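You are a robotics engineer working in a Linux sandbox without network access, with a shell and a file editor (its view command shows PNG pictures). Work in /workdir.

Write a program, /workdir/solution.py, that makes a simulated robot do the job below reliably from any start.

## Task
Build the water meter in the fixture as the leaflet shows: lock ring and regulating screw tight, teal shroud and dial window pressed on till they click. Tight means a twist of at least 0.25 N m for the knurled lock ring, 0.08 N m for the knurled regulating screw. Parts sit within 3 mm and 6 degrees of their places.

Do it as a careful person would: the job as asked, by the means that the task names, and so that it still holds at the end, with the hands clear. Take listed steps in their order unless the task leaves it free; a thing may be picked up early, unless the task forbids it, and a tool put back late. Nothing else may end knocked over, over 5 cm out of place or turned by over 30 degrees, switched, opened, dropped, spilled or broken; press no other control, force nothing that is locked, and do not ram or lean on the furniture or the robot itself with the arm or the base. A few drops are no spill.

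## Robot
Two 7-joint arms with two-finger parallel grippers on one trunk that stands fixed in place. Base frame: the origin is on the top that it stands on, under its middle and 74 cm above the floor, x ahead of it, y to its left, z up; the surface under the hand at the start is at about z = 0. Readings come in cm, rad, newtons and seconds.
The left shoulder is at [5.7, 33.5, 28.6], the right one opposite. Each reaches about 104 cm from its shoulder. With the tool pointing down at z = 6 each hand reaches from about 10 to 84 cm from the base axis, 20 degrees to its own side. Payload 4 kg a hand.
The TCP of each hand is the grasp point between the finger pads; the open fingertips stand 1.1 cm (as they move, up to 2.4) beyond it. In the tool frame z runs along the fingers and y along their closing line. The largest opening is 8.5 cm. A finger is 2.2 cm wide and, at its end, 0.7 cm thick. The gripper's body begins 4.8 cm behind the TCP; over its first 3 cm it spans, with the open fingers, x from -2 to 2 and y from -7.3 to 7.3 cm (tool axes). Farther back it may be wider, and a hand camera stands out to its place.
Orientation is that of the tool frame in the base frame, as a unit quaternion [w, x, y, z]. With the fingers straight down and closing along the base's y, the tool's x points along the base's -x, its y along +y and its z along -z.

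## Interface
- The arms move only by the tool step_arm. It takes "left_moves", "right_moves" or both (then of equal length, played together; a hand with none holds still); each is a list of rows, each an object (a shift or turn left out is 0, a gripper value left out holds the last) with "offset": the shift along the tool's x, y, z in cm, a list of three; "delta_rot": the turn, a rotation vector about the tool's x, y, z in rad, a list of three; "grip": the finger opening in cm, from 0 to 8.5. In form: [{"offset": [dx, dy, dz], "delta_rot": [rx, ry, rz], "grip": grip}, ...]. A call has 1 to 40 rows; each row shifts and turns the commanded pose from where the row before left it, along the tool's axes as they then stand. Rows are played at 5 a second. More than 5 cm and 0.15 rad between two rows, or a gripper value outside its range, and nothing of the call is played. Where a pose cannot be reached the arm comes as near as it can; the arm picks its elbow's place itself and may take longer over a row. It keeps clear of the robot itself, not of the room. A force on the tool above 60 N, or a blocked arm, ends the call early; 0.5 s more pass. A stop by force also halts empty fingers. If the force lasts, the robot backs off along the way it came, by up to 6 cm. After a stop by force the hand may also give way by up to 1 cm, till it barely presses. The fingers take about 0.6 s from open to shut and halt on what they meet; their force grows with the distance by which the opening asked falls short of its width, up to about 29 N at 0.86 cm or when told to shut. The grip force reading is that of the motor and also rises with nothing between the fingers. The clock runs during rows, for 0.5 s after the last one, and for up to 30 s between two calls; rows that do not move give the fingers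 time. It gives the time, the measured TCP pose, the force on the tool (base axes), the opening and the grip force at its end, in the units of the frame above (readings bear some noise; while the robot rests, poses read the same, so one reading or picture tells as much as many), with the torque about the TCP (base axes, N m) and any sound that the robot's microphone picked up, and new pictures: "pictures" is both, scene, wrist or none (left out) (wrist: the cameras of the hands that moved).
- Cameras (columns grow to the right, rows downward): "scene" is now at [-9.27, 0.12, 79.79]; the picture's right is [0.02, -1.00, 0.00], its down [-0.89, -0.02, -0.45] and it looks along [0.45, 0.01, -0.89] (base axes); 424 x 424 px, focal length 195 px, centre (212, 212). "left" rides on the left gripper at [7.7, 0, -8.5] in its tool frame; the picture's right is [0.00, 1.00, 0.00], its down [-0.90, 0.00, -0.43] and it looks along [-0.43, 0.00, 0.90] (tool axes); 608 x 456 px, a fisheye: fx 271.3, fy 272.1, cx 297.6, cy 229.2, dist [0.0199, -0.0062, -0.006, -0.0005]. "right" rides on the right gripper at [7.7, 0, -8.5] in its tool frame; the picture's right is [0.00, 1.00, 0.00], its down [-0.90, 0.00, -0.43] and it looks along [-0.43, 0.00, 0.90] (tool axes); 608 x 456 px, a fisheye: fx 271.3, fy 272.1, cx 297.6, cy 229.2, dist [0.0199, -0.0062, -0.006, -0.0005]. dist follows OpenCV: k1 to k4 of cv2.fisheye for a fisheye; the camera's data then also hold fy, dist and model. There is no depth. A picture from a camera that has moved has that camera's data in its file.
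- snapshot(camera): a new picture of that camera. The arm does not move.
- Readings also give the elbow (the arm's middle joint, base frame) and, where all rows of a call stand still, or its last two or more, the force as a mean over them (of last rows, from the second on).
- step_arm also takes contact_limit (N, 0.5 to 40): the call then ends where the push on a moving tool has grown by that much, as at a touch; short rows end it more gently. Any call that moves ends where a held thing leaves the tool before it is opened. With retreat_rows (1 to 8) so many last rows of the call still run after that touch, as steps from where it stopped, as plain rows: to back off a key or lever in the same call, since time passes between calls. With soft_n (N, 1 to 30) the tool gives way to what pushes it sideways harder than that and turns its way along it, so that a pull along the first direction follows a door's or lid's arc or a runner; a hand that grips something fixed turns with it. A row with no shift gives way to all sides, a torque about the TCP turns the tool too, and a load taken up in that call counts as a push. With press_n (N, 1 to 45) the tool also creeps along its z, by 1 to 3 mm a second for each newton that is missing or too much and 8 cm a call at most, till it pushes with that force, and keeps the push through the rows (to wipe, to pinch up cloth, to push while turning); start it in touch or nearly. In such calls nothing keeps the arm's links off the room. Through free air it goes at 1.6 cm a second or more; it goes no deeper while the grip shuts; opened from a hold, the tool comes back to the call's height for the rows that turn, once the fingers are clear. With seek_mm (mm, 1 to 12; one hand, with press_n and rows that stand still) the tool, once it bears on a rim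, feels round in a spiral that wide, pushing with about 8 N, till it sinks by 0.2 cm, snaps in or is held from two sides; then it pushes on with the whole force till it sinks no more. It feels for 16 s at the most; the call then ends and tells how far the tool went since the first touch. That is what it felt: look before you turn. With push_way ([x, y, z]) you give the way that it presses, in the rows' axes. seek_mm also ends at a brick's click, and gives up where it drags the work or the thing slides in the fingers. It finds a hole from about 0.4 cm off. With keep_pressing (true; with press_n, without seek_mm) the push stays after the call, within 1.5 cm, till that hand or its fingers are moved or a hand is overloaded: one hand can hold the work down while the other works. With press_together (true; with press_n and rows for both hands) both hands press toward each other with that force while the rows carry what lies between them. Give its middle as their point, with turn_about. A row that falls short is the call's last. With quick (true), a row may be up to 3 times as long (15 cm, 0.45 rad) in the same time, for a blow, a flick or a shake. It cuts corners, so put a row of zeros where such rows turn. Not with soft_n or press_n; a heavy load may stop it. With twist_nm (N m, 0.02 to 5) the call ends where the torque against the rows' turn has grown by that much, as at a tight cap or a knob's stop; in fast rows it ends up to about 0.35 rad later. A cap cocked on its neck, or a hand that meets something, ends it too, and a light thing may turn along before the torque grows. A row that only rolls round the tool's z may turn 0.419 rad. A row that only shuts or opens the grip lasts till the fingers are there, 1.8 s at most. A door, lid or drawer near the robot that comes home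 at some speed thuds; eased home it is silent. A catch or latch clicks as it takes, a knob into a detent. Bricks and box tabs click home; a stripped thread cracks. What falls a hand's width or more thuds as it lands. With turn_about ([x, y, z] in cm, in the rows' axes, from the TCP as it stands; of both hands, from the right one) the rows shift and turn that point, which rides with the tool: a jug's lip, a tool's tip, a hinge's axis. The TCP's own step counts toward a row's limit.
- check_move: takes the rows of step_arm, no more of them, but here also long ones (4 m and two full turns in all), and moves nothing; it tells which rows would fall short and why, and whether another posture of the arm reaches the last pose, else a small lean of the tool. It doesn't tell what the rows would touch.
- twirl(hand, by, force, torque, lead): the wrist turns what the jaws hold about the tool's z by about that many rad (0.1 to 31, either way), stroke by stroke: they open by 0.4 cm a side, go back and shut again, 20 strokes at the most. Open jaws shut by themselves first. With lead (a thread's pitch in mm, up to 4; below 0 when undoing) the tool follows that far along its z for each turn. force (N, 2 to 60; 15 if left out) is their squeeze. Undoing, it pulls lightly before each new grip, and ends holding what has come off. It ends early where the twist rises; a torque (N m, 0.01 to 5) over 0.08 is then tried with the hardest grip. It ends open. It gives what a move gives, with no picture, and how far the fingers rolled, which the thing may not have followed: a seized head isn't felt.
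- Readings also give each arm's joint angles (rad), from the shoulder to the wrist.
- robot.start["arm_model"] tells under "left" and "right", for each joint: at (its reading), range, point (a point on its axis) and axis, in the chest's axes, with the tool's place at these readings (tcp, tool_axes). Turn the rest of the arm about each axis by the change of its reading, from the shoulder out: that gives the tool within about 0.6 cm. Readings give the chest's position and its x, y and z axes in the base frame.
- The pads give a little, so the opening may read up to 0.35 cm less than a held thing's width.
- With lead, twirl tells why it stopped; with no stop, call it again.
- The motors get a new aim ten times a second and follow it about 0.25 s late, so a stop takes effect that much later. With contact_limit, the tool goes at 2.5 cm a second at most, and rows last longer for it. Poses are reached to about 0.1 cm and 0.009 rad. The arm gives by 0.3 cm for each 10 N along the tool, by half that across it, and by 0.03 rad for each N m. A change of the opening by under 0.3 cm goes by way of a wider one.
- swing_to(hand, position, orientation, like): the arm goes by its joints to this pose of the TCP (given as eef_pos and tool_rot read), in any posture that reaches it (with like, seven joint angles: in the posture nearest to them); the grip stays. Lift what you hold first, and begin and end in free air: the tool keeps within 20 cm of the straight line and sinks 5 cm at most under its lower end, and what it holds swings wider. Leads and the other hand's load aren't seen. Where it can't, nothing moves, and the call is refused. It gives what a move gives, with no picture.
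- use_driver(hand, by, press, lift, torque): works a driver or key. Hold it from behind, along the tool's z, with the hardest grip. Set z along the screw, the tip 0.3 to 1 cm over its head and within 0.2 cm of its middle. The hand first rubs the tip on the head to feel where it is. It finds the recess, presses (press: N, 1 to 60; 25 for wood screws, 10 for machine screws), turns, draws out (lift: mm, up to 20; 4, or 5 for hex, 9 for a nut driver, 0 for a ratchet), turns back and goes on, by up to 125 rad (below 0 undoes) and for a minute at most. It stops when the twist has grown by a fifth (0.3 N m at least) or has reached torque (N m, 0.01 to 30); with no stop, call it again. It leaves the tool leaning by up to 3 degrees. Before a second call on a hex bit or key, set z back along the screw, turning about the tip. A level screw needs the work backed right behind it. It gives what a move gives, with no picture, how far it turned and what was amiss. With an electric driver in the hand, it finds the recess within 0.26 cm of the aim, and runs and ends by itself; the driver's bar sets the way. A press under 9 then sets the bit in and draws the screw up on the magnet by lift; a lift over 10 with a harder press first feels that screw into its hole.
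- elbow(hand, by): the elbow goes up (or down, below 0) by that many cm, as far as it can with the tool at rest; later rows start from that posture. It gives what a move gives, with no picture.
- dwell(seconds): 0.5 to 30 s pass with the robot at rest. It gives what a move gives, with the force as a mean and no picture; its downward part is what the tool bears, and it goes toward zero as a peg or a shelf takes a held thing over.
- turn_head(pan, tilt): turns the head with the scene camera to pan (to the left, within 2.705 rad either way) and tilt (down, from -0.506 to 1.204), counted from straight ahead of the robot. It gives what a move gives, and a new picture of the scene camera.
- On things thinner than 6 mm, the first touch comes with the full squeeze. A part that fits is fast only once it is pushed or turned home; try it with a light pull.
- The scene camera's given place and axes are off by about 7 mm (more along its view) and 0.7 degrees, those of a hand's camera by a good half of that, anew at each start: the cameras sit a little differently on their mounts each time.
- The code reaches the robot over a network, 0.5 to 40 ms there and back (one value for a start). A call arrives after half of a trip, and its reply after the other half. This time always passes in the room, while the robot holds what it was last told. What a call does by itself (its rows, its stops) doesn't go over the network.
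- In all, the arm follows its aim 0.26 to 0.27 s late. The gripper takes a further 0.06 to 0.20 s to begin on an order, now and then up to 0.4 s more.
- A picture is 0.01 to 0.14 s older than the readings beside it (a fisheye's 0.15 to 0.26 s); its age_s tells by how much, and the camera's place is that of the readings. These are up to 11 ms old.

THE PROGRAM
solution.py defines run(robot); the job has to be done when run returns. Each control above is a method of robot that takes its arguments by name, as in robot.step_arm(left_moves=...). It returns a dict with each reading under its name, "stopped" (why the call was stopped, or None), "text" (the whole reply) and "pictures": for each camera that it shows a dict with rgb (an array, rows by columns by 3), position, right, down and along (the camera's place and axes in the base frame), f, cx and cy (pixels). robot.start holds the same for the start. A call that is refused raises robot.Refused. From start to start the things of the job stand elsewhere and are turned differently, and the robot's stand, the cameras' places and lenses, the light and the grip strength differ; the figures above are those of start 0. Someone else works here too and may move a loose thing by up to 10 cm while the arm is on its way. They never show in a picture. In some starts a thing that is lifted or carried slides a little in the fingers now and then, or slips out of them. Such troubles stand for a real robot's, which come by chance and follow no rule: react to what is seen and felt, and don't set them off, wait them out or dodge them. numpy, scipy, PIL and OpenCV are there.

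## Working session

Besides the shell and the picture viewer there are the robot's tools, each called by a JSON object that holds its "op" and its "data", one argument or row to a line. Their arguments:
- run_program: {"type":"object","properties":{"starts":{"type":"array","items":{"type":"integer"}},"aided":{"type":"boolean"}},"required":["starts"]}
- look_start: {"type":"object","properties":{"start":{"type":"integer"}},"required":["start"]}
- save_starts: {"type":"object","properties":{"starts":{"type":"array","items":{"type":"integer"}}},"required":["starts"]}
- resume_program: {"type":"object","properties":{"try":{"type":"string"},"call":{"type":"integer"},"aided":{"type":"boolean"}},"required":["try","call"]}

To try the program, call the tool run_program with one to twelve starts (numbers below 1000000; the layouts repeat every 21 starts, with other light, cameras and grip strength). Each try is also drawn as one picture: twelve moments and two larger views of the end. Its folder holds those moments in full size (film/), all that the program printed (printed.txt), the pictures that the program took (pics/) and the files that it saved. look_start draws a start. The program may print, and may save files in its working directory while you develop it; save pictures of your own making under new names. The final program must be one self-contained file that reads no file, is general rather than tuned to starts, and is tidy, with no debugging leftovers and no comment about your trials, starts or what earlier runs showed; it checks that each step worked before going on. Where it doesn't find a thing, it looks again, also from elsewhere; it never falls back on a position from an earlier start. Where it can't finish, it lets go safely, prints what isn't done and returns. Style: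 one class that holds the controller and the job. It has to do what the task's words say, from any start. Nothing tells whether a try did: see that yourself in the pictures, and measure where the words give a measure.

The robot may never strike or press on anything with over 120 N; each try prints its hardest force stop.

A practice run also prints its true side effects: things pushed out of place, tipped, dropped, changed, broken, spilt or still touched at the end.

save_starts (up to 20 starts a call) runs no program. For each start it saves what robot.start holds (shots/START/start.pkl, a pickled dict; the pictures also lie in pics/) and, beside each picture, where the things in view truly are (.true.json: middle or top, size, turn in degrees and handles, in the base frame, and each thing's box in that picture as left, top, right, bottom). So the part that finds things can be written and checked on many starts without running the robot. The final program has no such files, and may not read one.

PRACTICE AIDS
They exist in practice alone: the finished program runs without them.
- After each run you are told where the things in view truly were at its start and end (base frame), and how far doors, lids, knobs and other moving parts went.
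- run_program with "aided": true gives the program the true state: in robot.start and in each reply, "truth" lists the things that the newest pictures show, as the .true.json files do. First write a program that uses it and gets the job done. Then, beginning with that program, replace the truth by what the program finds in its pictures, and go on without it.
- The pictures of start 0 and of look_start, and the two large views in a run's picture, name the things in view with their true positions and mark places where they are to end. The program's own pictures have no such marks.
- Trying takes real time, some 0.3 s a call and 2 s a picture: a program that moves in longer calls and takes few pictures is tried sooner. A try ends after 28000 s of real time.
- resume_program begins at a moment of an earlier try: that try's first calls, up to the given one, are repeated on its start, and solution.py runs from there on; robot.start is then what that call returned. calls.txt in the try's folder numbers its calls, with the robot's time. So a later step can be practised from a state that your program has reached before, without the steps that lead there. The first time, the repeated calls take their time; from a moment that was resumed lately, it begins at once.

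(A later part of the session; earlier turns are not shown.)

```bash
cd /workdir; sed -n 1,520p dev/core.py
```

```text
"""Builds the dial water meter in its fixture, step by step as the leaflet shows.

Lengths are in cm, angles in rad, forces in N. A pose is (position, rotation matrix) in the
base frame. A part's own frame has its origin at the middle of its underside and z along its axis.
"""
import re
from functools import lru_cache
from itertools import chain, islice
from types import SimpleNamespace as Record

import cv2
import numpy as np
from scipy import fft
from scipy.ndimage import gaussian_filter1d
from scipy.optimize import least_squares
from scipy.spatial import ConvexHull
from scipy.spatial.transform import Rotation

UP, ORIGIN, LEVEL = np.array([0.0, 0.0, 1.0]), np.zeros(3), np.eye(3)
QUARTER_TURNS = np.array([-0.5, 0.5]) * np.pi
HANDS = ("left", "right")
INWARD = {"left": -1, "right": 1}  # which way round each arm swings toward the other

UPPER_ARM, FOREARM, HAND_LENGTH = 42.1, 31.4, 31.0
HOVER, LIFT = 5.0, 1.6
WORK_AREA = (51, 31)  # how far from the fixture parts are looked for, along and across it
ELBOW_ROOM = 38.5  # how far behind the fixture an elbow may go
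CAMERA_IN_TOOL = (7.7, 0.0, -8.5)
CAMERA_PLACE = (0.0, -3.3, -11.0)  # the same place, from the TCP, in the camera's own axes
LEAFLET, LEAFLET_LEAN = (42.0, 29.7), np.radians(26)
MAT = np.array([110, 132, 114], np.float32)  # pictures are scaled so that the mat has this colour

# How far the fingertips stand beyond the TCP, by opening.
TIP_REACH = ((0, 1, 2, 3, 4, 5, 6, 7, 8.5), (2.41, 2.43, 2.41, 2.35, 2.26, 2.1, 1.9, 1.62, 1.1))

# The fixture: half sizes and height of its plate, and the corners of one of its four posts.
PLATE = (9.46, 4.46, 1.0)
POST = [(u, v, z) for u in (2.81, 4.61)
        for v, z in ((1.26, 1.0), (2.39, 1.0), (2.39, 3.25), (1.6, 3.25), (1.26, 2.75))]

# Red and blue against green, on a log scale.
TINTS = {"mat": (-0.17, -0.14), "plain": (0, -0.02), "brass": (0.13, -0.45), "orange": (0.48, -0.52),
         "red": (0.36, -0.08), "blue": (-0.19, 0.14), "teal": (-0.45, 0.0)}


def part(colour, rings, height, width, tip, entry, stop, seat, radius=None, face=None):
    """rings: its shape, each (inner radius, outer radius, bottom, top), the highest last;
    width, tip: where the fingers hold it, and how high their tips then stand over its underside;
    entry, stop, seat: the heights of its underside where it first may meet the meter, where the
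    hand can take it no lower, and when it is built in; radius, face: its widest face and that one's height."""
    widest = max(rings[::-1], key=lambda each: each[1])
    return Record(colour=colour, rings=rings, height=height, width=width, tip=tip, entry=entry, stop=stop, seat=seat,
                  bore=widest[0], radius=radius or widest[1], face=face or widest[3])


PARTS = {
    "body": part("brass", [(0, 2.99, 0.1, 0.5), (2.27, 2.99, 0.5, 2.4), (2.76, 2.99, 2.4, 3.55)],
                 3.6, 6.05, 1.9, 3.25, 1.0, 1.0),
    "strainer": part("blue", [(1.95, 2.18, 0.05, 1.74)],
                     1.8, 4.4, 1.47, 3.4, 3.1, 1.5),
    "chamber": part("black", [(0, 1.88, 0.1, 0.28), (0, 0.32, 0.28, 0.34), (1.63, 1.88, 0.28, 1.72)],
                    1.8, 3.8, 1.45, 3.3, 3.0, 1.5),
    "impeller": part("plain", [(0, 0.4, 0.05, 1.75), (0, 0.47, 1.75, 2.7)],
                     2.8, 1.0, 1.8, 3.3, 1.8, 1.8, radius=1.5, face=0.9),
    "cover": part("orange", [(0.62, 1.6, 0.05, 0.35), (0.62, 1.92, 0.35, 0.5), (0.62, 0.98, 0.5, 1.44)],
                  1.5, 2.0, 0.7, 4.6, 3.0, 3.0),
    "seal": part("red", [(2.3, 2.6, 0, 0.3)],
                 0.3, 5.2, -0.15, 4.6, 4.6, 3.4, face=0.15),
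    "plate": part("brass", [(1.15, 2.57, 0.1, 0.28), (1.15, 1.36, 0.28, 1.05), (0, 1.36, 1.05, 1.2)],
                  1.3, 2.75, 0.55, 4.6, 3.7, 3.7),
    "shield": part("white", [(1.47, 2.04, 0.05, 0.9)],
                   1.0, 4.1, 0.55, 5.0, 4.05, 4.0),
    "lock": part("brass", [(2.17, 2.65, 0.05, 0.75), (2.17, 3.0, 0.75, 2.0)],
                 2.1, 6.0, 1.0, 5.0, 4.45, 4.0),
    "register": part("white", [(0, 2.0, 0.05, 0.92), (0, 2.53, 0.92, 3.06)],
                     3.2, 5.1, 1.8, 6.1, 5.2, 5.2),
    "shroud": part("teal", [(2.65, 2.97, 0.05, 2.35), (2.32, 2.97, 2.35, 2.7)],
                   2.8, 6.0, 1.2, 8.4, 6.3, 6.1),
    "window": part("white", [(2.26, 2.28, 0.05, 0.48), (2.38, 2.93, 0.48, 1.29)],
                   1.3, 5.8, 0.55, 8.9, 8.65, 8.53),
    "screw": part("brass", [(0, 0.38, 0.05, 0.54), (0, 0.85, 0.54, 1.63)],
                  1.7, 1.7, 0.8, 4.3, 4.1, 3.7),
}
RESTS = {"seal": 0.6, "screw": 0.9}  # these two are laid out on a rail and in a holder
STANDS = {"seal": "rail", "screw": "holder"}
BOSS_PLACE = np.array([-6.1, 0, 0])  # the screw's boss on the body
SEAL_RADIUS = 2.42
THREADED, SNAPPED, EITHER_WAY_UP = ("lock", "screw"), ("shroud", "window"), ("strainer", "seal", "shield")
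DROPPED_IN = ("strainer", "chamber", "seal")  # their seats lie deeper in the body than the fingers can go
# Half a stroke of turning; at the screw a wider one would swing the fingers against the meter.
SWEEPS = {"lock": 1.2, "screw": 0.6}
# Shifts along and across the fixture, and turns, to try where a part catches.
NUDGES = [(0, 0, 0), (0.07, 0, 0.02), (-0.07, 0, -0.02), (0, 0.08, 0), (0, -0.08, 0),
          (0.1, 0.1, -0.04), (-0.1, -0.1, 0.04)]

# How far a first guess may be off in its three shifts and three turns.
SLIDING, SEATED, TUMBLED = (0.5, 0.5, 0, 0, 0, 0), (0.1, 0.1, 0.1, 0.01, 0.01, 0), (0.3, 0.3, 0.3, 0.2, 0.2, 0.2)


def spin(rotvec):
    return Rotation.from_rotvec(rotvec).as_matrix()


def rotvec(matrix):
    return Rotation.from_matrix(matrix).as_rotvec()


def pointing_down(yaw, lean=0.0):
    """The tool's axes, its camera looking toward yaw; lean > 0 swings the fingers that way."""
    return spin(yaw * UP) @ spin([0, -lean, 0]) @ np.diag([-1.0, 1.0, -1.0])


def tip_reach(width):
    return float(np.interp(width, *TIP_REACH))


def wrap(angle):
    return (angle + np.pi) % (2 * np.pi) - np.pi


def tilt_of(axes):
    return float(np.arccos(np.clip(axes[2, 2], -1, 1)))


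def yaw_of(axes):
    return float(np.arctan2(-axes[0, 1], axes[1, 1]))


def backed(pose, by):
    """The tool's pose drawn back along its fingers."""
    return pose[0] - by * pose[1][:, 2], pose[1]


def apart(one, other):
    """The distance between places as seen from above."""
    return np.linalg.norm((one - other)[..., :2], axis=-1)


def scattered(place, axes, step):
    """A pose and six more on a level circle around it."""
    return [(place, axes)] + [(place + step * spin(turn * np.pi / 3 * UP)[:, 0], axes) for turn in range(6)]


def tint(rgb):
    """Red and blue against green, whatever the brightness."""
    light = np.log(rgb + 8)
    return light[..., ::2] - light[..., 1:2]


def likeness(rgb, colour, spread):
    return np.exp(-((tint(rgb) - tint(np.array(colour, np.float32))) ** 2).sum(-1) / spread ** 2)


def ring(inner, outer, bottom, top, place=ORIGIN, axes=LEVEL):
    return Record(round=True, place=place, axes=axes,
                  low=np.array([inner or -outer, bottom]), high=np.array([outer, top]))


def block(x, y, top, bottom=0.0, place=ORIGIN, axes=LEVEL):
    return Record(round=False, place=np.array(place), axes=axes,
                  low=np.array([-x, -y, bottom]), high=np.array([x, y, top]))


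# A shape is a list of rings and blocks.
SHAPES = {name: [ring(*each) for each in PARTS[name].rings] for name in PARTS}
SHAPES.update(cup=list(SHAPES["body"]), boss=[ring(0.48, 0.85, 2.8, 3.3)], head=[ring(0, 0.82, 1.62, 1.66)],
              rail=[block(4.3, 1.4, 0.8)], holder=[block(2.7, 1.4, 0.9)], fixture=[block(*PLATE)])
SHAPES["fixture"] += [block(0.9, 0.56, 3.25, 1.0, (u, v, 0)) for u in (-3.71, 3.71) for v in (-1.82, 1.82)]
SHAPES["body"] += [ring(0, 1.2, 2.9, 8.5, 2 * UP, spin([0, side * np.pi / 2, 0])) for side in (-1, 1)]
SHAPES["body"] += [ring(0.48, 0.85, 2.8, 3.3, BOSS_PLACE)]
SHAPES["impeller"] += [block(1.45, 0.09, 1.1, 0.15, axes=spin(turn * np.pi / 3 * UP)) for turn in range(3)]


def placed(shape, place, axes):
    return [Record(**{**vars(piece), "place": place + axes @ piece.place, "axes": axes @ piece.axes})
            for piece in shape]


def distance(shape, points):
    """How far points lie outside a shape; below 0 they are inside it."""
    least = np.full(points.shape[:-1], np.inf)
    for piece in shape:
        local = (points - piece.place) @ piece.axes
        if piece.round:
            local = np.stack([np.hypot(local[..., 0], local[..., 1]), local[..., 2]], -1)
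        beyond = np.maximum(piece.low - local, local - piece.high)
        least = np.minimum(least, np.sqrt((np.maximum(beyond, 0) ** 2).sum(-1)) + np.minimum(beyond.max(-1), 0))
    return least


def circle(count):
    angles = np.linspace(0, 2 * np.pi, int(count), endpoint=False)
    return np.c_[np.cos(angles), np.sin(angles), 0 * angles]


@lru_cache(None)
def skin(name, step=0.2):
    """Points all over a shape's surface."""
    found = []
    for piece in SHAPES[name]:
        steps = [np.linspace(low, high, int((high - low) / step) + 2) for low, high in zip(piece.low, piece.high)]
        grid = np.stack(np.meshgrid(*steps), -1).reshape(-1, len(steps))
        grid = grid[((grid == piece.low) | (grid == piece.high)).any(1)]
        if piece.round:
            grid = np.vstack([radius * circle(7 * radius / step + 1) + height * UP
                              for radius, height in grid if radius >= 0])
        found.append(grid @ piece.axes.T + piece.place)
    return np.vstack(found)


@lru_cache(None)
def corners(name):
    """Points and tangents along a shape's outward edges."""
    points, tangents = [], []
    for piece in SHAPES[name]:
        lines = []
        for radius, height in ((r, z) for r in (piece.low[0], piece.high[0]) for z in (piece.low[-1], piece.high[-1])):
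            if piece.round and radius > 0:
                ways = circle(20 + 20 * radius)
                lines.append((radius * ways + height * UP, np.cross(UP, ways)))
            elif not piece.round:
                spoke = np.linspace(0.5, 0.93, 5)[:, None] * (radius, 0, 0) + height * UP
                lines += [(spoke + (0, y, 0), np.tile(LEVEL[0], (5, 1))) for y in (piece.low[1], piece.high[1])]
        for local, along in lines:
            at, across, up = local @ piece.axes.T + piece.place, np.cross(along, UP) @ piece.axes.T, piece.axes[:, 2]
            inside = sum(distance(SHAPES[name], at + 0.03 * (a * across + b * up)) < 0
                         for a in (-1, 1) for b in (-1, 1))
            points.append(at[inside == 1])
            tangents.append(along[inside == 1] @ piece.axes.T)
    return np.vstack(points), np.vstack(tangents)


def outline(name, eye, around=()):
    """Points and tangents on the edges and flanks of a shape, but for those that it or things around it hide."""
    points, tangents = ([each] for each in corners(name))
    for piece in (piece for piece in SHAPES[name] if piece.round):
        (x, y, z), (radius, top) = (eye - piece.place) @ piece.axes, piece.high
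        heights = np.arange(piece.low[1] + 0.1, top - 0.05, 0.25 / max(np.sin(np.arctan2(np.hypot(x, y), z)), 0.2))
        for side in (-1, 1):
            angle = np.arctan2(y, x) + side * np.arccos(radius / max(np.hypot(x, y), radius))
            flank = (radius * np.cos(angle), radius * np.sin(angle), 0) + heights[:, None] * UP
            points.append(flank @ piece.axes.T + piece.place)
            tangents.append(np.tile(piece.axes[:, 2], (len(heights), 1)))
    points, tangents = np.vstack(points), np.vstack(tangents)
    ways = (eye - points) / np.linalg.norm(eye - points, axis=1, keepdims=True)
    sights = points[:, None] + (0.08 + np.arange(0.2, 2.8, 0.1)[:, None] ** 2) * ways[:, None]
    free = distance([*SHAPES[name], *around], sights).min(1) > -0.01
    return points[free], tangents[free]


def attitudes(name, step):
    """The ways a part may lie, about a step apart."""
    if name == "body":
        return [spin(yaw * UP) @ spin([0, pitch, 0]) @ spin([roll, 0, 0]) for yaw in np.arange(0, np.pi, 0.6 * step)
                for pitch in ((0, -0.2, 0.2) if step < 0.4 else (0,))
                for roll in np.radians((0, -20, 20, -50, 50, -90, 90, 180))]
    tilts = np.linspace(0, np.pi, 2 * int(np.pi / 2 / step) + 1)
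    return [spin(tilt * way) @ spin((np.arctan2(way[1], way[0]) + turn) * UP)
            for tilt in (tilts[tilts < 1.6] if name in EITHER_WAY_UP else tilts)
            for way in circle(2 * np.pi * np.sin(tilt) / step + 1)
            for turn in ((0, np.pi / 6) if name == "impeller" else (0,))]


def hand_balls(opening):
    """The hand as balls in the tool's frame: their middles and their radii."""
    gap, tip = opening / 2, tip_reach(opening)
    balls = np.array([(x, side * y, z, radius) for side in (-1, 1) for x, y, z, radius in (
        *((x, gap + y, tip - 0.1, 0.12) for x in (-1, 0, 1) for y in (0.1, 0.6)),
        (-0.75, gap + 0.35, tip - 0.5, 0.4), (0.75, gap + 0.35, tip - 0.5, 0.4),
        (-0.45, gap + 0.75, tip - 1.3, 0.7), (0.45, gap + 0.75, tip - 1.3, 0.7),
        (0, gap + 1.0, tip - 3.0, 1.2), (0, gap + 1.3, tip - 5.0, 1.8), (0, 5.2, -6.5, 2.2), (0, 1.5, -6.8, 2.4))]
        + [(0, 0, -z, 4.8) for z in range(10, 34, 4)] + [(*CAMERA_IN_TOOL, 3.2)])
    return balls[:, :3], balls[:, 3]


def clearance(shape, pose, opening):
    """The least gap between a shape and the hand at a pose, or at each of several places."""
    middles, radii = hand_balls(opening)
    return (distance(shape, pose[0][..., None, :] + middles @ pose[1].T) - radii).min(-1)


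def stance(name, place, axes, opening):
    """How best to set down a part that has this pose in the hand, if need be not quite upright or not quite on the mat.

    Gives what that costs, the turn by which the tool then leans and the height of the TCP."""
    up = axes[:, 2] * (-1 if name in EITHER_WAY_UP and axes[2, 2] > 0 else 1)
    way, whole = np.cross(up, UP), np.arccos(np.clip(-up[2], -1, 1))
    leans = min(whole, 1.2) * np.linspace(1, 0, 12)
    turns = Rotation.from_rotvec(-leans[:, None] * way / (np.linalg.norm(way) + 1e-9)).as_matrix()
    (middles, radii), downs = hand_balls(opening), turns[:, 2].T
    part_depth = (skin(name, 0.4) @ (axes.T @ downs)).max(0) + place @ downs
    hand_depth = (middles @ downs + radii[:, None]).max(0) + 0.05
    costs = 15 * (whole - leans) + 4 * leans + 10 * np.maximum(hand_depth - part_depth, 0)
    best = costs.argmin()
    return costs[best], turns[best], max(part_depth[best], hand_depth[best])


def flattened(points, eye, height):
    """Where the lines of sight through points meet a level plane."""
    return eye[:2] + (points - eye)[..., :2] * (eye[2] - height) / (eye[2] - points[..., 2:])


def splat(cells, size, weights=None):
    """A square image that sums up what falls into each of its cells."""
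    cells = np.round(cells).astype(int)
    inside = ((cells >= 0) & (cells < size)).all(1)
    sums = np.bincount(cells[inside] @ (size, 1), None if weights is None else weights[inside], size * size)
    return sums.reshape(size, size).astype(np.float32)


def widened(mask, cells):
    return cv2.dilate(np.minimum(mask, 1), np.ones((2 * int(cells) + 1,) * 2))


class Trouble(Exception):
    """A step did not work out."""


MISHAPS = (Trouble, ValueError)  # a fit to pictures that show nothing of the thing may end in the latter


class MeterBuilder:
    def __init__(self, robot):
        self.robot = robot
        self.now = robot.start
        self.aim = {hand: self.pose(hand) for hand in HANDS}
        self.mount = {camera: np.zeros(6) for camera in HANDS + ("scene",)}
        self.fixture = self.leaflet = self.bench = self.meter = self.boss = self.active = self.hold = self.step = None
        self.loose, self.stands, self.built, self.heard = {}, {}, [], []
        self.setbacks, self.chance = 0, np.random.default_rng(0)

    def log(self, *words):
        pass

    # ------------------------------------------------------------------ moving

    def call(self, control, **arguments):
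        """Gives the robot an order, keeps its readings and what it heard, and returns why it stopped."""
        try:
            self.now = getattr(self.robot, control)(**arguments)
        except self.robot.Refused as refusal:
            raise Trouble(f"the robot refused an order ({refusal})") from refusal
        self.heard += re.findall(r"snap|click|pop", " ".join(re.findall(r"heard:.*", self.now["text"])))
        return self.now["stopped"]

    def pose(self, hand):
        w, x, y, z = self.now[hand + "_tool_rot"]
        return np.array(self.now[hand + "_eef_pos"], float), Rotation.from_quat([x, y, z, w]).as_matrix()

    def width(self, hand):
        return self.now[hand + "_width"]

    @staticmethod
    def rows(start, goals, stride):
        """The rows that lead from a pose along straight lines through the goal poses."""
        rows, (place, axes) = [], start
        for goal_place, goal_axes in goals:
            shift, turn = goal_place - place, rotvec(axes.T @ goal_axes)
            count = int(np.ceil(max(np.linalg.norm(shift) / stride, np.linalg.norm(turn) / 0.14, 0.1)))
            for i in range(count):
                offset = (axes @ spin(turn * i / count)).T @ shift / count
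                rows.append({"offset": offset.tolist(), "delta_rot": (turn / count).tolist()})
            place, axes = goal_place, goal_axes
        return rows

    def play(self, hand, rows, **options):
        return self.call("step_arm", **{hand + "_moves": rows}, **options)

    def move(self, hand, *goals, stride=4.0, **options):
        """Goes through the goal poses; returns why the move was stopped, or None."""
        rows, stopped = self.rows(self.aim[hand], goals, stride), None
        while rows and not stopped:
            stopped, rows = self.play(hand, rows[:40], **options), rows[40:]
        place, axes = self.pose(hand)
        miss, twist = place - goals[-1][0], rotvec(axes @ goals[-1][1].T)
        if stopped or np.linalg.norm(miss) > 0.5 or np.linalg.norm(twist) > 0.04:
            self.aim[hand] = place, axes
        else:
            self.aim[hand] = goals[-1][0] + 0.4 * miss, spin(0.3 * twist) @ goals[-1][1]
        self.log("move", hand, goals[-1][0], "miss", miss, twist * 100, "F", self.now[hand + "_force"], stopped)
        return stopped

    def grip(self, hand, width):
        self.play(hand, [{"grip": float(np.clip(width, 0, 8.5))}])

    # ------------------------------------------------------------------ pictures

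    def view(self, camera, picture):
        """A picture with its camera's model and, for a hand's camera, the state of that hand."""
        view = Record(camera=camera, rgb=picture["rgb"].astype(np.float32), f=picture["f"],
                      fy=picture.get("fy", picture["f"]), centre=np.array([picture["cx"], picture["cy"]]),
                      dist=picture.get("dist"), given_place=np.array(picture["position"], float),
                      given_axes=np.array([picture[k] for k in ("right", "down", "along")], float).T)
        view.mat, pixels = MAT, view.rgb[::4, ::4].reshape(-1, 3)
        for spread in (0.17, 0.1):
            view.mat = np.median(np.vstack([pixels[likeness(pixels, view.mat, spread) > 0.5], view.mat]), axis=0)
        if camera in HANDS:
            view.tool, view.opening = self.pose(camera), self.width(camera)
            view.given_place = view.tool[0] + view.given_axes @ CAMERA_PLACE
        return view

    def look(self, camera):
        """A new picture, taken once the arm has come to rest."""
        self.call("dwell", seconds=0.5)
        return self.view(camera, self.robot.snapshot(camera=camera)["pictures"][camera])

    def eye(self, view, mount=None):
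        mount = self.mount[view.camera] if mount is None else mount
        return view.given_place + view.given_axes @ mount[:3], view.given_axes @ spin(mount[3:])

    def project(self, view, points, mount=None):
        place, axes = self.eye(view, mount)
        local = (points - place) @ axes
        radius = np.maximum(np.hypot(local[..., 0], local[..., 1]), 1e-9)
        angle = np.arctan2(radius, local[..., 2])
        if view.dist is None:
            spread = np.tan(np.minimum(angle, 1.4))
        else:
            spread = angle * (1 + angle ** 2 * np.polyval(view.dist[::-1], np.minimum(angle, 1.3) ** 2))
        return view.centre + local[..., :2] * (spread / radius)[..., None] * (view.f, view.fy)

    @staticmethod
    def sample(image, pixels):
        pixels = pixels.astype(np.float32)
        return cv2.remap(image, pixels[..., 0], pixels[..., 1], cv2.INTER_LINEAR)

    def in_sight(self, view, points):
        """Which points lie inside the picture and aren't hidden by the camera's own fingers."""
        pixels = self.project(view, points)
        height, width = view.rgb.shape[:2]
        seen = ((pixels > 5) & (pixels < (width - 6, height - 6))).all(-1)
        if view.camera in HANDS:
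            seen &= np.linalg.norm(pixels - view.centre, axis=-1) < 285
            place, axes = view.tool
            eye, local = (self.eye(view)[0] - place) @ axes, (points - place) @ axes
            tip, gap = tip_reach(view.opening), view.opening / 2
            for side in (-1, 1):
                for near, far, front, half in ((gap - 0.04, gap + 0.8, tip + 0.08, 1.2),
                                               (gap + 0.3, gap + 1.6, tip - 0.55, 1.2),
                                               (0.0, 7.3, -4.6, 2.2),
                                               (gap - 0.6, gap + 3.0, tip - 3.6, 1.9)):
                    low, high = (-half, min(side * near, side * far), -9), (half, max(side * near, side * far), front)
                    ends = (np.array([low, high]) - eye) / (local - eye + 1e-9)[..., None, :]
                    seen &= ends.min(-2).max(-1) > np.minimum(ends.max(-2).min(-1), 1)
        return seen

    # ------------------------------------------------------------------ finding things

    def ground(self, views, centre, half, pitch, height):
        """A map of a level square, each place taken from the views that look down on it most steeply."""
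        def grid(count, step):
            steps = (np.arange(count) - (count - 1) / 2) * step
            return np.stack(np.broadcast_arrays(centre[0] + steps[:, None], centre[1] + steps, height), -1)

        count = int(half / pitch / 2)
        coarse, image, total = grid(count, 4 * pitch), 1e-9 * MAT, 1e-9
        for view in views:
            way = self.eye(view)[0] - coarse
            seen = cv2.erode(self.in_sight(view, coarse).astype(np.float32), np.ones((2, 2)))
            weight = seen * np.maximum(way[..., 2] / np.linalg.norm(way, axis=2), 0.45) ** 12
            pixels, weight = (cv2.resize(a.astype(np.float32), None, fx=4, fy=4)
                              for a in (self.project(view, coarse), weight))
            image, total = image + weight[..., None] * self.sample(view.rgb, pixels) * MAT / view.mat, total + weight
        image, seen = (image / total[..., None]).astype(np.float32), (total > 2e-5).astype(np.float32)
        sparse = image[::4, ::4]
        bare = (likeness(sparse, MAT, 0.1) * seen[::4, ::4])[..., None]
        shade = cv2.GaussianBlur(np.dstack([sparse / MAT * bare, bare]), (0, 0), 1.2 / pitch) + 0.02
        image /= cv2.resize(shade[..., :3] / shade[..., 3:], None, fx=4, fy=4)
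        return Record(points=grid(4 * count, pitch), rgb=image, seen=seen, pitch=pitch, mat=likeness(image, MAT, 0.14))

    @staticmethod
    def average(ground, layer, mask):
        """The mean of a map's layer under a mask, for every place of the mask."""
        mask = mask.astype(np.float32)
        total = cv2.filter2D(layer.astype(np.float32) * ground.seen, -1, mask, borderType=cv2.BORDER_CONSTANT)
        seen = cv2.filter2D(ground.seen, -1, np.abs(mask), borderType=cv2.BORDER_CONSTANT)
        return total / np.maximum(seen, 0.7 * np.abs(mask).sum())

    def search(self, ground, pattern, size, yaws):
        """Slides and turns a pattern of (layer, mask) pairs over a map; gives the best score and its pose."""
        steps = np.arange(-int(size / ground.pitch), int(size / ground.pitch) + 1) * ground.pitch
        x, y = np.meshgrid(steps, steps, indexing="ij")
        found = []
        for yaw in yaws:
            pairs = pattern(x * np.cos(yaw) + y * np.sin(yaw), y * np.cos(yaw) - x * np.sin(yaw))
            score = np.prod([np.maximum(self.average(ground, *pair), 0) for pair in pairs], axis=0)
            best = np.unravel_index(score.argmax(), score.shape)
            found.append((float(score[best]), (ground.points[best] * (1, 1, 0), spin(yaw * UP))))
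        return max(found, key=lambda each: each[0])

    @staticmethod
    def coloured(ground, colour):
        """How surely each place of a map has a colour."""
        shade, light = tint(ground.rgb), ground.rgb.max(2) / MAT[1]
        odds = {name: np.exp(-50 * ((shade - np.float32(each)) ** 2).sum(2).clip(0, 1.2))
                for name, each in TINTS.items()}
        share = odds.get(colour, odds["plain"]) / sum(odds.values())
        if colour == "black":
            return share * np.clip(2.5 - 3 * light, 0, 1)
        return share * np.clip(3 * light - 2.4, 0, 1) if colour == "white" else share

    @staticmethod
    def grain(ground):
        """The cosine and sine of twice the direction across a map's edges; near 0 where there are none."""
        light = cv2.GaussianBlur(np.log(ground.rgb + 8), (0, 0), 0.8)
        dx, dy = (np.gradient(light, ground.pitch, axis=axis) for axis in (0, 1))
        strength = (dx ** 2 + dy ** 2).sum(2) + 0.15
        return (dx ** 2 - dy ** 2).sum(2) / strength, 2 * (dx * dy).sum(2) / strength

    def round_score(self, ground, name):
        """How well each place of a map suits the middle of a part's widest face."""
        part = PARTS[name]
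        inner, outer = part.bore, part.radius
        steps = np.arange(-int((outer + 2) / ground.pitch), int((outer + 2) / ground.pitch) + 1) * ground.pitch
        radius, angle = np.hypot(steps[:, None], steps), np.arctan2(steps, steps[:, None])
        ways, colour = self.grain(ground), self.coloured(ground, part.colour)

        def within(layer, low, high):
            return self.average(ground, layer, (radius >= low) & (radius < high))
```

```bash
cd /workdir; sed -n 520,960p dev/core.py
```

```text
        def circling(low, high):
            """1 where the edges in this band run round the middle, -1 where they are spokes."""
            band = (radius >= low) & (radius < high)
            return 2 / np.pi * sum(self.average(ground, way, band * turn(2 * angle))
                                   for way, turn in zip(ways, (np.cos, np.sin)))

        if name == "impeller":
            terms = [-1.5 * circling(0.7, 1.4), 1.5 * within(colour, 0, 1.2), 3 * within(ground.mat, 1.8, 2.3) - 1.4]
        elif name == "seal":
            terms = [2 * within(colour, 2.2, 2.7), within(1 - colour, 0, 1.8), within(1 - colour, 3.0, 3.5)]
        else:
            hollow = inner > 1.4 and name not in ("body", "chamber")
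            terms = [circling(outer - 0.12, outer + 0.12), within(colour, inner * hollow, outer - 0.05),
                     1.6 * within(1 - colour, outer + 0.3, outer + 0.9)]
            if hollow:
                terms += [1.5 * within(1 - colour, 0, inner - 0.3), 1.3 * circling(inner - 0.12, inner + 0.12)]
        return np.prod(np.clip(terms + [2.5 * within(ground.mat, outer + 0.6, outer + 2)], 0, 1), axis=0)

    def find_fixture(self, ground, yaws):
        """A white plate with four dark posts and the mat all round."""
        white = (1 - ground.mat) * np.clip(3 * ground.rgb.min(2) / MAT[1] - 2.5, 0, 1)

        def pattern(u, v):
            outside = np.maximum(abs(u) - PLATE[0], abs(v) - PLATE[1])
            post = (abs(abs(u) - 3.7) < 0.9) & (abs(abs(v) - 1.8) < 0.6)
            border = np.clip(outside - 0.2, 0, 0.5) * (outside < 1.8)
            return [(white, np.clip(-outside, 0, 0.5) * (outside > -1.5)),
                    (1 - white * (ground.rgb.min(2) > 150), post),
                    *[(ground.mat, border * side) for side in (v < -PLATE[1], v > PLATE[1], abs(v) < PLATE[1])]]
        return self.search(ground, pattern, 13, yaws)

    def find_leaflet(self, ground, yaws):
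        """Its lower edge: paper behind it, the mat before it and beyond both of its ends."""
        mat, half = ground.mat, LEAFLET[0] / 2
        paper = (1 - mat) * np.clip(4 * ground.rgb[..., 0] / MAT[0] - 3, 0, 1)

        def pattern(u, v):
            return [(mat, np.clip(-v, 0, 0.5) * (v > -2) * (abs(u) < half)),
                    (paper, np.clip(v, 0, 0.5) * (v < 1.5) * (abs(u) < half)),
                    (1 - mat, (abs(v - 4) < 2) & (abs(u) < half - 3))] + [
                    (mat, (abs(u - side * (half + 2)) < 1.5) & (abs(v - 0.7) < 0.7)) for side in (-1, 1)]
        return self.search(ground, pattern, half + 4, yaws)

    def part_map(self, views, name, centre, half, pitch):
        """Places on the bench, and how well each suits a part."""
        ground = self.ground(views, centre, half, pitch, PARTS[name].face + RESTS.get(name, 0))
        places, score = ground.points * (1, 1, 0), self.round_score(ground, name)
        u, v, _ = np.moveaxis((places - self.leaflet[0]) @ self.leaflet[1], -1, 0)
        score[(abs(u) < LEAFLET[0] / 2 + 2) & (v > 0)] = 0
        u, v, _ = np.moveaxis((places - self.fixture[0]) @ self.fixture[1], -1, 0)
        score[(abs(u) < PLATE[0]) & (abs(v) < PLATE[1]) | (abs(v) > WORK_AREA[1])] = 0
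        return places[score > 0.1], score[score > 0.1]

    def best_place(self, name, places, score):
        """The best score and place that no other part claims, and the best score elsewhere."""
        for other, (place, axes) in self.loose.items():
            beside = distance(placed(SHAPES[other], place, axes), places + 2 * UP) > 0.5
            score = score * (other == name or beside & (apart(places, place) > PARTS[other].radius + 0.5))
        if not score.any():
            return 0, None, 0
        place = places[score.argmax()]
        return score.max(), place, (score * (apart(places, place) > 2.5)).max()

    def take_stock(self, views):
        """Finds the parts that aren't built in yet, the surest first, and the two stands."""
        maps = {name: self.part_map(views, name, self.fixture[0], WORK_AREA[0], 0.15)
                for name in PARTS if name not in self.built}
        self.loose = {}
        while maps:
            found = {name: self.best_place(name, *each) for name, each in maps.items()}
            name = max(found, key=lambda each: found[each][0] / (found[each][2] + 0.1))
            self.log("stock", name, *found[name])
            if found[name][0] > 0.2:
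                self.find_stand(views, name, found[name][1])
                self.loose[name] = self.locate(views, name, found[name][1])[0]
            del maps[name]

    def find_stand(self, views, name, near):
        """Notes the stand that a part is laid out on, if it is close by: a bar with the mat all round."""
        if name not in STANDS:
            return
        length, width, height = SHAPES[STANDS[name]][0].high
        ground = self.ground(views, near, 3.3 * length, 0.1, height)

        def pattern(u, v):
            outside = np.maximum(abs(u) - length, abs(v) - width)
            border = (outside > 0) * np.clip(0.8 - outside, 0, 1)
            return [(1 - ground.mat, outside < 0), (1 - ground.mat, (outside < 0) * np.clip(0.5 + outside, 0, 1)),
                    (ground.mat, border * (abs(v) < width)), (ground.mat, border * (abs(u) < length))]
        score, pose = self.search(ground, pattern, length + 1.2, [yaw_of(self.fixture[1])])
        self.log("stand", name, score, pose[0], apart(pose[0], near))
        known = self.stands.get(STANDS[name], pose)
        if score > 0.18 and apart(pose[0], near) < length + 2 and apart(pose[0], known[0]) < 2:
            self.stands[STANDS[name]] = pose

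    @staticmethod
    def best_turn(ground, place, layer, mask):
        """The axes about a place that bring the most of a map's layer under a mask."""
        x, y, _ = np.moveaxis(ground.points - place, -1, 0)
        yaws = np.radians(np.arange(0, 360, 2))
        sums = [(layer * ground.seen * mask(x * np.cos(yaw) + y * np.sin(yaw), y * np.cos(yaw) - x * np.sin(yaw))).sum()
                for yaw in yaws]
        return spin(yaws[np.argmax(sums)] * UP)

    def body_axes(self, views, place):
        """The pipe gives the body's direction but for half a turn; the boss on one end settles it."""
        ground = self.ground(views, place, 9, 0.125, place[2] + 2.0)
        axes = self.best_turn(ground, place, self.coloured(ground, "brass"),
                              lambda u, v: (abs(abs(u) - 6) < 2.3) * np.clip(1.8 - abs(v), 0, 1))
        ends = [self.fit_boss(views, place + side * axes @ BOSS_PLACE) for side in (1, -1)]
        self.log("boss ends", [round(end[1], 2) for end in ends])
        way = place - max(ends, key=lambda end: end[1])[0]
        return spin(np.arctan2(way[1], way[0]) * UP)

    def dial_axes(self, views, place):
        """The counter's window lies across the upper half of the dial."""
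        ground = self.ground(views, place, 2.2, 0.04, place[2] + PARTS["register"].height)
        light = ground.rgb[..., 1]
        marks = cv2.morphologyEx(light, cv2.MORPH_BLACKHAT, np.ones((19, 19)))
        return self.best_turn(ground, place, marks, lambda u, v: (abs(u) < 1.7) * (abs(v - 0.75) < 0.35))

    def footing(self, name, place):
        """Where a part's underside is if it stands about here on the bench."""
        in_holder = name == "screw" and "holder" in self.stands and apart(self.stands["holder"][0], place) < 1.5
        return np.r_[place[:2], RESTS[name] if in_holder else 0]

    def locate(self, views, name, place):
        """The exact pose of a part that lies about here on the bench, and how well the pictures bear it out."""
        if name == "seal":
            return self.fit_seal(views, (place * (1, 1, 0) + RESTS[name] * UP, np.eye(3)), (1, 1, 0.5, 0.3, 0.3))
        guesses = [guess for step in (0.3, 0.6) for guess in scattered(self.footing(name, place), LEVEL, step)]
        (place, axes), share = self.fit_round(views, name, guesses, SLIDING)
        return (place, self.body_axes(views, place) if name == "body" else axes), share

    # ------------------------------------------------------------------ fitting shapes to pictures

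    @staticmethod
    def fixture_edges(eye):
        """Points and tangents on the outlines of the fixture's plate and posts."""
        outlines = [(np.array(PLATE) * [(1, 1, 1), (-1, 1, 1), (-1, -1, 1), (1, -1, 1)], 0.5)]
        for signs in ((1, 1, 1), (-1, 1, 1), (-1, -1, 1), (1, -1, 1)):
            post = np.array(POST) * signs
            outlines.append((post[ConvexHull(flattened(post, eye, 0)).vertices], 0.22))
        points, tangents = [], []
        for polygon, pitch in outlines:
            for start, end in zip(polygon, np.roll(polygon, -1, 0)):
                length = np.linalg.norm(end - start)
                for along in np.arange(0.3, length - 0.25, pitch):
                    points.append(start + (end - start) * along / length)
                    tangents.append((end - start) / length)
        return np.array(points), np.array(tangents)

    def match_edges(self, view, edges, pose, reach):
        """For the model's edge points in sight, finds the picture's edge within reach pixels.

        Returns the points (in the model's frame), the pixels found and the edges' normals."""
        place, axes = pose
        points, tangents = edges((self.eye(view)[0] - place) @ axes)
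        seen = self.in_sight(view, points @ axes.T + place)
        points, tangents = points[seen], tangents[seen]
        if len(points) == 0:
            return Record(points=points, pixels=np.zeros((0, 2)), normals=np.zeros((0, 2)), contrast=0, tried=0)
        pixels = self.project(view, points @ axes.T + place)
        along = self.project(view, (points + 0.01 * tangents) @ axes.T + place) - pixels
        along /= np.linalg.norm(along, axis=1, keepdims=True)
        normals = along[:, ::-1] * (-1, 1)
        steps = np.arange(-reach - 2, reach + 2.01, 0.25)
        lines = pixels[:, None] + steps[:, None] * normals[:, None]
        profile = sum(self.sample(view.rgb, lines + k * along[:, None]) for k in (-1, 0, 1)) / 3
        slope = 4 * np.linalg.norm(gaussian_filter1d(profile, 2.2, axis=1, order=1), axis=2)
        peak = (slope >= np.roll(slope, 1, 1)) & (slope > np.roll(slope, -1, 1)) & (np.abs(steps) <= reach)
        peak &= slope > 2.5 + 0.03 * profile.mean(2)
        best = (peak * slope * np.exp(-0.5 * (steps / (0.6 * reach)) ** 2)).argmax(1)
        index = np.flatnonzero(peak.any(1))
        best = best[index]
        # Blur mixes light linearly, so that is the scale on which an edge's middle is true.
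        light = (profile[index] / 255) ** 2.2
        slope = np.linalg.norm(gaussian_filter1d(light, 2.2, axis=1, order=1), axis=2)
        best = (slope * (np.abs(steps - steps[best, None]) < 0.8)).argmax(1)
        each = np.arange(len(index))
        before, top, after = (slope[each, best + k] for k in (-1, 0, 1))
        offset = steps[best] + 0.125 * np.clip((before - after) / np.minimum(before - 2 * top + after, -1e-9), -1, 1)
        contrast = (light[each, best + 5] - light[each, best - 5]).mean(1)
        return Record(points=points[index], pixels=pixels[index] + offset[:, None] * normals[index],
                      normals=normals[index], contrast=contrast, tried=len(points))

    def misfit(self, view, match, pose, mount=None):
        pixels = self.project(view, match.points @ pose[1].T + pose[0], mount)
        return ((pixels - match.pixels) * match.normals).sum(1)

    def fit(self, views, edges, pose, freedom, reaches=(4, 2.5, 1.5)):
        """Shifts and turns a model till its edges lie on those of the pictures.

        freedom is how far each of the three shifts and turns is expected to be off (0: fixed).
        Returns the pose and the share of the model's edge points that the pictures bear out."""
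        freedom = np.array(freedom, float)
        free = np.flatnonzero(freedom)

        def moved(change):
            full = np.zeros(6)
            full[free] = change
            return pose[0] + full[:3], spin(full[3:]) @ pose[1]

        def misfits(change):
            return np.concatenate([self.misfit(v, m, moved(change)) for v, m in zip(views, matches)])

        change = np.zeros(len(free))
        for reach in reaches:
            matches = [self.match_edges(view, edges, moved(change), reach) for view in views]
            for _ in range(4):
                errors = misfits(change)
                slopes = np.array([misfits(change + 1e-4 * unit) - errors for unit in np.eye(len(free))]) / 1e-4
                weighted = slopes / (1 + (errors / (0.3 * reach)) ** 2)
                change = change - np.linalg.solve(weighted @ slopes.T + np.diag(freedom[free] ** -2.0),
                                                  weighted @ errors + change * freedom[free] ** -2.0)
        tried = max(sum(match.tried for match in matches), 20)
        return moved(change), float((np.abs(misfits(change)) < 0.8).sum() / tried)

    def fit_round(self, views, name, poses, freedom):
        """The best fit of an upright part from several first guesses, since one rim is easily taken for the next."""
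        if name == "seal":
            return self.fit_seal(views, poses[0], freedom[:5])
        if name == "impeller":
            poses = [(place, axes @ spin(turn * np.pi / 12 * UP)) for place, axes in poses for turn in range(4)]
            freedom = (*freedom[:5], 0.2)
        plainest = {"body": "cup", "screw": "head"}.get(name, name)
        fits = [self.fit(views, lambda eye: outline(plainest, eye), pose, freedom) for pose in poses]
        return max(fits, key=lambda each: each[1])

    def fit_boss(self, views, place):
        pose, share = self.fit(views, lambda eye: outline("boss", eye), (place, LEVEL), SLIDING, (5, 3, 2, 1.5))
        return pose[0], share

    def fit_seal(self, views, pose, freedom):
        """The seal is too thin for edges: this lays a circle through the lines of sight to its red.

        Those that end on the cover in the meter are left out, since orange looks red in the shade."""
        middle, eyes, ways = pose[0] + PARTS["seal"].face * pose[1][:, 2], [], []
        for view in views:
            ground, eye = self.ground([view], middle, 3.6, 0.06, middle[2]), self.eye(view)[0]
            red = ground.points[cv2.erode(self.coloured(ground, "red") * ground.seen, np.eye(3, dtype=np.uint8)) > 0.4]
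            red = red[apart(flattened(red, eye, 3.5), self.meter[:2]) > PARTS["cover"].radius + 0.25]
            eyes, ways = eyes + [np.tile(eye, (len(red), 1))], ways + [red - eye]
        eyes, ways, freedom = np.vstack(eyes), np.vstack(ways), np.array(freedom, float)

        def hits(change):
            """Where the lines of sight meet the seal's plane, in its own frame."""
            place, axes = middle + change[:3], spin([*change[3:], 0]) @ pose[1]
            lengths = ((place - eyes) @ axes[:, 2]) / (ways @ axes[:, 2])
            return (eyes + ways * lengths[:, None] - place) @ axes

        def misfits(x):
            return np.r_[np.linalg.norm(hits(x * freedom), axis=1) - SEAL_RADIUS, 0.3 * x]

        x = np.zeros(5)
        for spread in (0.4, 0.15, 0.08):
            x = least_squares(misfits, x, loss="cauchy", f_scale=spread, max_nfev=25).x
        near = hits(x * freedom)[np.abs(misfits(x)[:-5]) < 0.15]
        counts = np.histogram(np.arctan2(near[:, 1], near[:, 0]), 36, (-np.pi, np.pi))[0]
        axes = spin([*(x * freedom)[3:], 0]) @ pose[1]
        return (middle + (x * freedom)[:3] - PARTS["seal"].face * axes[:, 2], axes), float(np.mean(counts > 2))

    def calibrate(self, hand, views, fixture):
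        """Finds how the hand's camera sits on its mount, and where this arm has the fixture."""
        def misfits(x):
            pose, glare = (x[6:9], spin(x[9] * UP)), x[10]
            edges = [self.misfit(view, match, pose, x[:6]) - glare * match.contrast
                     for view, match in zip(views, matches)]
            return np.concatenate(edges + [x[:6] * (1, 1, 1, 50, 50, 50), [5 * x[8], 0.2 * glare]])

        x = np.r_[self.mount[hand], fixture[0], rotvec(fixture[1])[2], 0]
        for reach in (15, 10, 6, 4, 2.5, 2):
            matches = [self.match_edges(view, self.fixture_edges, fixture, reach) for view in views]
            x = least_squares(misfits, x, loss="cauchy", f_scale=0.25 * reach, x_scale="jac", max_nfev=15).x
            self.mount[hand], fixture = x[:6], (x[6:9], spin(x[9] * UP))
        self.log("calibrated", hand, x[:3], np.degrees(x[3:6]), x[6:], np.median(np.abs(misfits(x))))
        return fixture, (np.abs(misfits(x)) < 0.8).sum() / sum(match.tried for match in matches)

    # ------------------------------------------------------------------ finding a part however it lies

    def things(self, *ignore):
        """The poses of all that is known to be on the bench."""
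        known = {"fixture": self.fixture, **self.stands, **self.loose}
        known.update({name: (self.seat(name), self.fixture[1]) for name in self.built})
        return {name: pose for name, pose in known.items() if pose is not None and name not in ignore}

    def surroundings(self, *ignore):
        """The same as one shape, with the mat."""
        mat = [] if "mat" in ignore else [block(200, 200, 0, -50)]
        return mat + [piece for name, pose in self.things(*ignore).items() for piece in placed(SHAPES[name], *pose)]

    def clues(self, view, name, centre, half, pitch):
        """A level map of one view: where a part's colour is that no known thing explains, and how the edges run."""
        ground, eye = self.ground([view], centre, half, pitch, centre[2]), self.eye(view)[0]
        shares, corner = {colour: self.coloured(ground, colour) for colour in TINTS}, ground.points[0, 0, :2]

        def suits(thing):
            colour = PARTS[thing].colour if thing in PARTS else "plain"
            return shares["plain"] if colour in ("plain", "black", "white") else shares[colour] + 0.35 * shares["plain"]

        known = shares["mat"]
        for thing, (place, axes) in self.things(name).items():
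            covered = splat((flattened(skin(thing) @ axes.T + place, eye, centre[2]) - corner) / pitch, len(known))
            known = np.maximum(known, widened(covered, 0.25 / pitch) * suits(thing))
        u, v = np.moveaxis((flattened(ground.points, eye, 0) - self.leaflet[0][:2]) @ self.leaflet[1][:2, :2], -1, 0)
        seen = ground.seen * ((abs(u) > LEAFLET[0] / 2 + 1) | (v < -0.3))
        layers = np.dstack([2 * suits(name) / (suits(name) + known + 0.1) - 1, *self.grain(ground)]) * seen[..., None]
        return Record(eye=eye, layers=layers.astype(np.float32), corner=corner, pitch=pitch, height=centre[2])

    @staticmethod
    def clues_about(clues, middle, size):
        """The maps of all views on one square about a point, level with it."""
        layers = []
        for clue in clues:
            scale = (clue.eye[2] - clue.height) / (clue.eye[2] - middle[2])
            first = flattened(middle - size // 2 * clue.pitch * (1 - UP), clue.eye, clue.height)
            row, column = (first - clue.corner) / clue.pitch
            layers.append(cv2.warpAffine(clue.layers, np.array([[scale, 0, column], [0, scale, row]]), (size, size),
                                         flags=cv2.INTER_LINEAR | cv2.WARP_INVERSE_MAP))
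        return np.dstack(layers)

    @staticmethod
    def stencil(clues, name, middle, axes, size):
        """What those maps would show of a part with its middle at that point."""
        place, layers = middle - PARTS[name].height / 2 * axes[:, 2], []

        def cells(points):
            return (flattened(points @ axes.T + place, clue.eye, middle[2]) - middle[:2]) / clue.pitch + size // 2

        for clue in clues:
            inside = widened(splat(cells(skin(name, 0.8 * clue.pitch)), size), 0)
            around = widened(inside, 0.45 / clue.pitch) - inside
            points, tangents = outline(name, (clue.eye - place) @ axes)
            ways = (cells(points + 0.01 * tangents) - cells(points)) @ (1, 1j)
            grain = -ways ** 2 / (np.abs(ways) + 1e-9) / np.abs(ways).sum()
            layers += [0.4 * (inside / inside.sum() - around / around.sum()),
                       splat(cells(points), size, grain.real), splat(cells(points), size, grain.imag)]
        return np.dstack(layers) / len(clues)

    def rummage(self, clues, name, centre, half, step):
        """Tries a part in all attitudes wherever it could rest near a point: (score, middle, axes), best first."""
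        part, pitch = PARTS[name], clues[0].pitch
        points = skin(name) - part.height / 2 * UP
        reach = np.linalg.norm(points, axis=1).max()
        size = fft.next_fast_len(int(2 * (half + reach + 0.6) / pitch), True)
        steps = (np.arange(size) - size // 2) * pitch
        places = np.stack(np.broadcast_arrays(centre[0] + steps[:, None], centre[1] + steps, 0), -1)
        low, support = np.where(np.hypot(steps[:, None], steps) < half, 0.0, np.inf), np.zeros((size, size))
        for thing, (place, axes) in self.things(name).items():
            surface = skin(thing, 0.4) @ axes.T + place
            top = surface[:, 2].max()
            covered = splat((surface - places[0, 0])[:, :2] / pitch, size)
            support = np.maximum(support, top * widened(covered, reach / pitch))
            if thing in PARTS:
                low = np.maximum(low, (apart(places, place) < PARTS[thing].radius - 0.5) * (
                    min(top, part.seat + part.height / 2 - 0.4) if thing in self.built else top))
        heights = np.arange(0.15, support[low < np.inf].max() + reach + 0.3, step)
        maps = np.array([self.clues_about(clues, np.r_[centre[:2], height], size) for height in heights])
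        maps, found = fft.rfft2(maps.transpose(0, 3, 1, 2)), []
        for axes in attitudes(name, step):
            stencil = fft.ifftshift(self.stencil(clues, name, centre, axes, size).transpose(2, 0, 1), (1, 2))
            score = fft.irfft2(np.einsum("hcij,cij->hij", maps, fft.rfft2(stencil).conj()), (size, size))
            rest, levels = -(points @ axes[2]).min(), heights[:, None, None]
            score *= (levels > np.maximum(low, rest) - 0.35) & (levels < support + rest + 0.35)
            level, row, column = np.unravel_index(score.argmax(), score.shape)
            found.append((float(score.max()), places[row, column] + heights[level] * UP, axes))
        return sorted(found, key=lambda each: -each[0])

    def hunches(self, views, name, centre):
        """Where to look closely: at what resembles the part upright, in the meter, at what resembles it tumbled."""
        score, place, _ = self.best_place(name, *self.part_map(views, name, centre, 22, 0.125))
        places = [place + PARTS[name].height / 2 * UP] if score > 0.3 else []
        places += [self.seat(name) + PARTS[name].height / 2 * UP] * int(apart(self.seat(name), centre) < 12)
        self.log("upright hunch", name, score, place)
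        yield from places
        pitch, centre = {"body": 0.25, "impeller": 0.12, "screw": 0.12}.get(name, 0.15), np.r_[centre[:2], 1.5]
        clues = [self.clues(view, name, centre, 32, pitch) for view in views]
        tiles = [centre + (x, y, 0) for x in (-12, 0, 12) for y in (-12, 0, 12)]
        found = [each for tile in tiles for each in self.rummage(clues, name, tile, 8.5, 0.5)]
        for score, middle, _ in sorted(found, key=lambda each: -each[0]):
            if score > 0.25 and len(places) < 5 and all(apart(middle, place) > 2.5 for place in places):
                self.log("hunch", name, score, middle)
                places.append(middle)
                yield middle

    def colour_share(self, views, name, pose):
        """How much of what would show of a part at this pose has the part's colour."""
        points, others, shares = skin(name) @ pose[1].T + pose[0], self.surroundings(name, "mat"), [[0]]
        for view in views:
            ways = self.eye(view)[0] - points
            ways /= np.linalg.norm(ways[0])
            sights = points[:, None] + np.arange(0.1, 2.8, 0.25)[:, None] ** 2 * ways[:, None]
            seen = self.in_sight(view, points) & (distance(others, sights).min(1) > 0)
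            rgb = self.sample(view.rgb, self.project(view, points)[None]) * MAT / view.mat
            shares.append(self.coloured(Record(rgb=rgb), PARTS[name].colour)[0, seen])
        return float(np.concatenate(shares).mean())

    def recognise(self, views, name, near):
        """How a part lies in close views of a place: its pose, and how well that is borne out."""
        half, pitch = PARTS[name].height / 2, {"body": 0.2, "impeller": 0.06, "screw": 0.06}.get(name, 0.1)
        clues = [self.clues(view, name, near, 130 * pitch, pitch) for view in views]
        found = self.rummage(clues, name, near, 2.5, 0.3)
        _, middle, axes = found[0]
        guesses = [(each, turned) for _, each, turned in found[:8]]
        sides = [LEVEL] if name in EITHER_WAY_UP else [LEVEL, np.diag([1.0, -1.0, -1.0])]
        guesses += [(middle + shift * axes[:, 2], axes @ side) for side in sides for shift in (-0.6, -0.3, 0, 0.3, 0.6)]
        if name == "body":
            guesses += [(each, turned @ spin(np.pi * UP)) for each, turned in guesses]
        guesses = [((each - half * turned[:, 2], turned), TUMBLED, 1 + 0.2 * turned[2, 2]) for each, turned in guesses]
        yaws = {"body": [yaw_of(axes), yaw_of(axes) + np.pi], "impeller": np.arange(4) * np.pi / 12}.get(name, [0])
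        for place, freedom, likelihood in ((self.footing(name, middle), SLIDING, 1.35), (self.seat(name), SEATED, 1.7)):
            if apart(place, near) < 3:
                guesses += [((each, spin(yaw * UP)), (*freedom[:5], 0.2), likelihood)
                            for yaw in yaws for each, _ in scattered(place, LEVEL, 0.12)[::2]]
        nearby = [piece for piece in self.surroundings(name) if distance([piece], near) < 12]
        fits = []
        for (place, axes), freedom, likelihood in guesses:
            around = placed([each for each in nearby[1:] if distance([each], place) < 6], -place @ axes, axes.T)
            (place, axes), share = self.fit(views, lambda eye: outline(name, eye, around), (place, axes), freedom)
            count = np.mean([len(outline(name, (clue.eye - place) @ axes, around)[0]) for clue in clues])
            middle = place + half * axes[:, 2]
            look = (self.clues_about(clues, middle, 128) * self.stencil(clues, name, middle, axes, 128)).sum()
            gap = distance(nearby, skin(name) @ axes.T + place).min()
            rests = 1 if freedom[:5] == SEATED[:5] else 0.2 + 0.8 * np.exp(-(max(abs(gap) - 0.15, 0) / 0.2) ** 2)
            merit = (share - 0.3) * count * max(look, 0.01) * rests * likelihood
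            fits.append(Record(pose=(place, axes), share=share, look=look, merit=merit))
        return max(fits, key=lambda each: each.merit)

    def convincing(self, views, name, fit):
        """Whether a fit shows the part itself.

        The impeller and the lock ring have look-alikes in the meter, and the screw has one in its open boss."""
        (place, axes), colour = fit.pose, self.colour_share(views, name, fit.pose)
        self.log("fit", name, place, "off seat", place - self.seat(name), "tilt", np.degrees(tilt_of(axes)), "share", fit.share, "look", fit.look, "colour", colour, "merit", fit.merit)
        if fit.share < 0.38 or fit.merit < 8 or colour < (0.3 if fit.look < 0.85 else 0.15):
            return False
        if name == "screw" and fit.look < 0.8:
            face = (np.vstack([radius * circle(12) for radius in (0.2, 0.4, 0.6)]) + 1.65 * UP) @ axes.T + place
            shades = [np.log(self.sample(view.rgb, self.project(view, face[None]))[..., 1] + 8) for view in views]
            return all(shade.std() < 0.16 for shade in shades)
```

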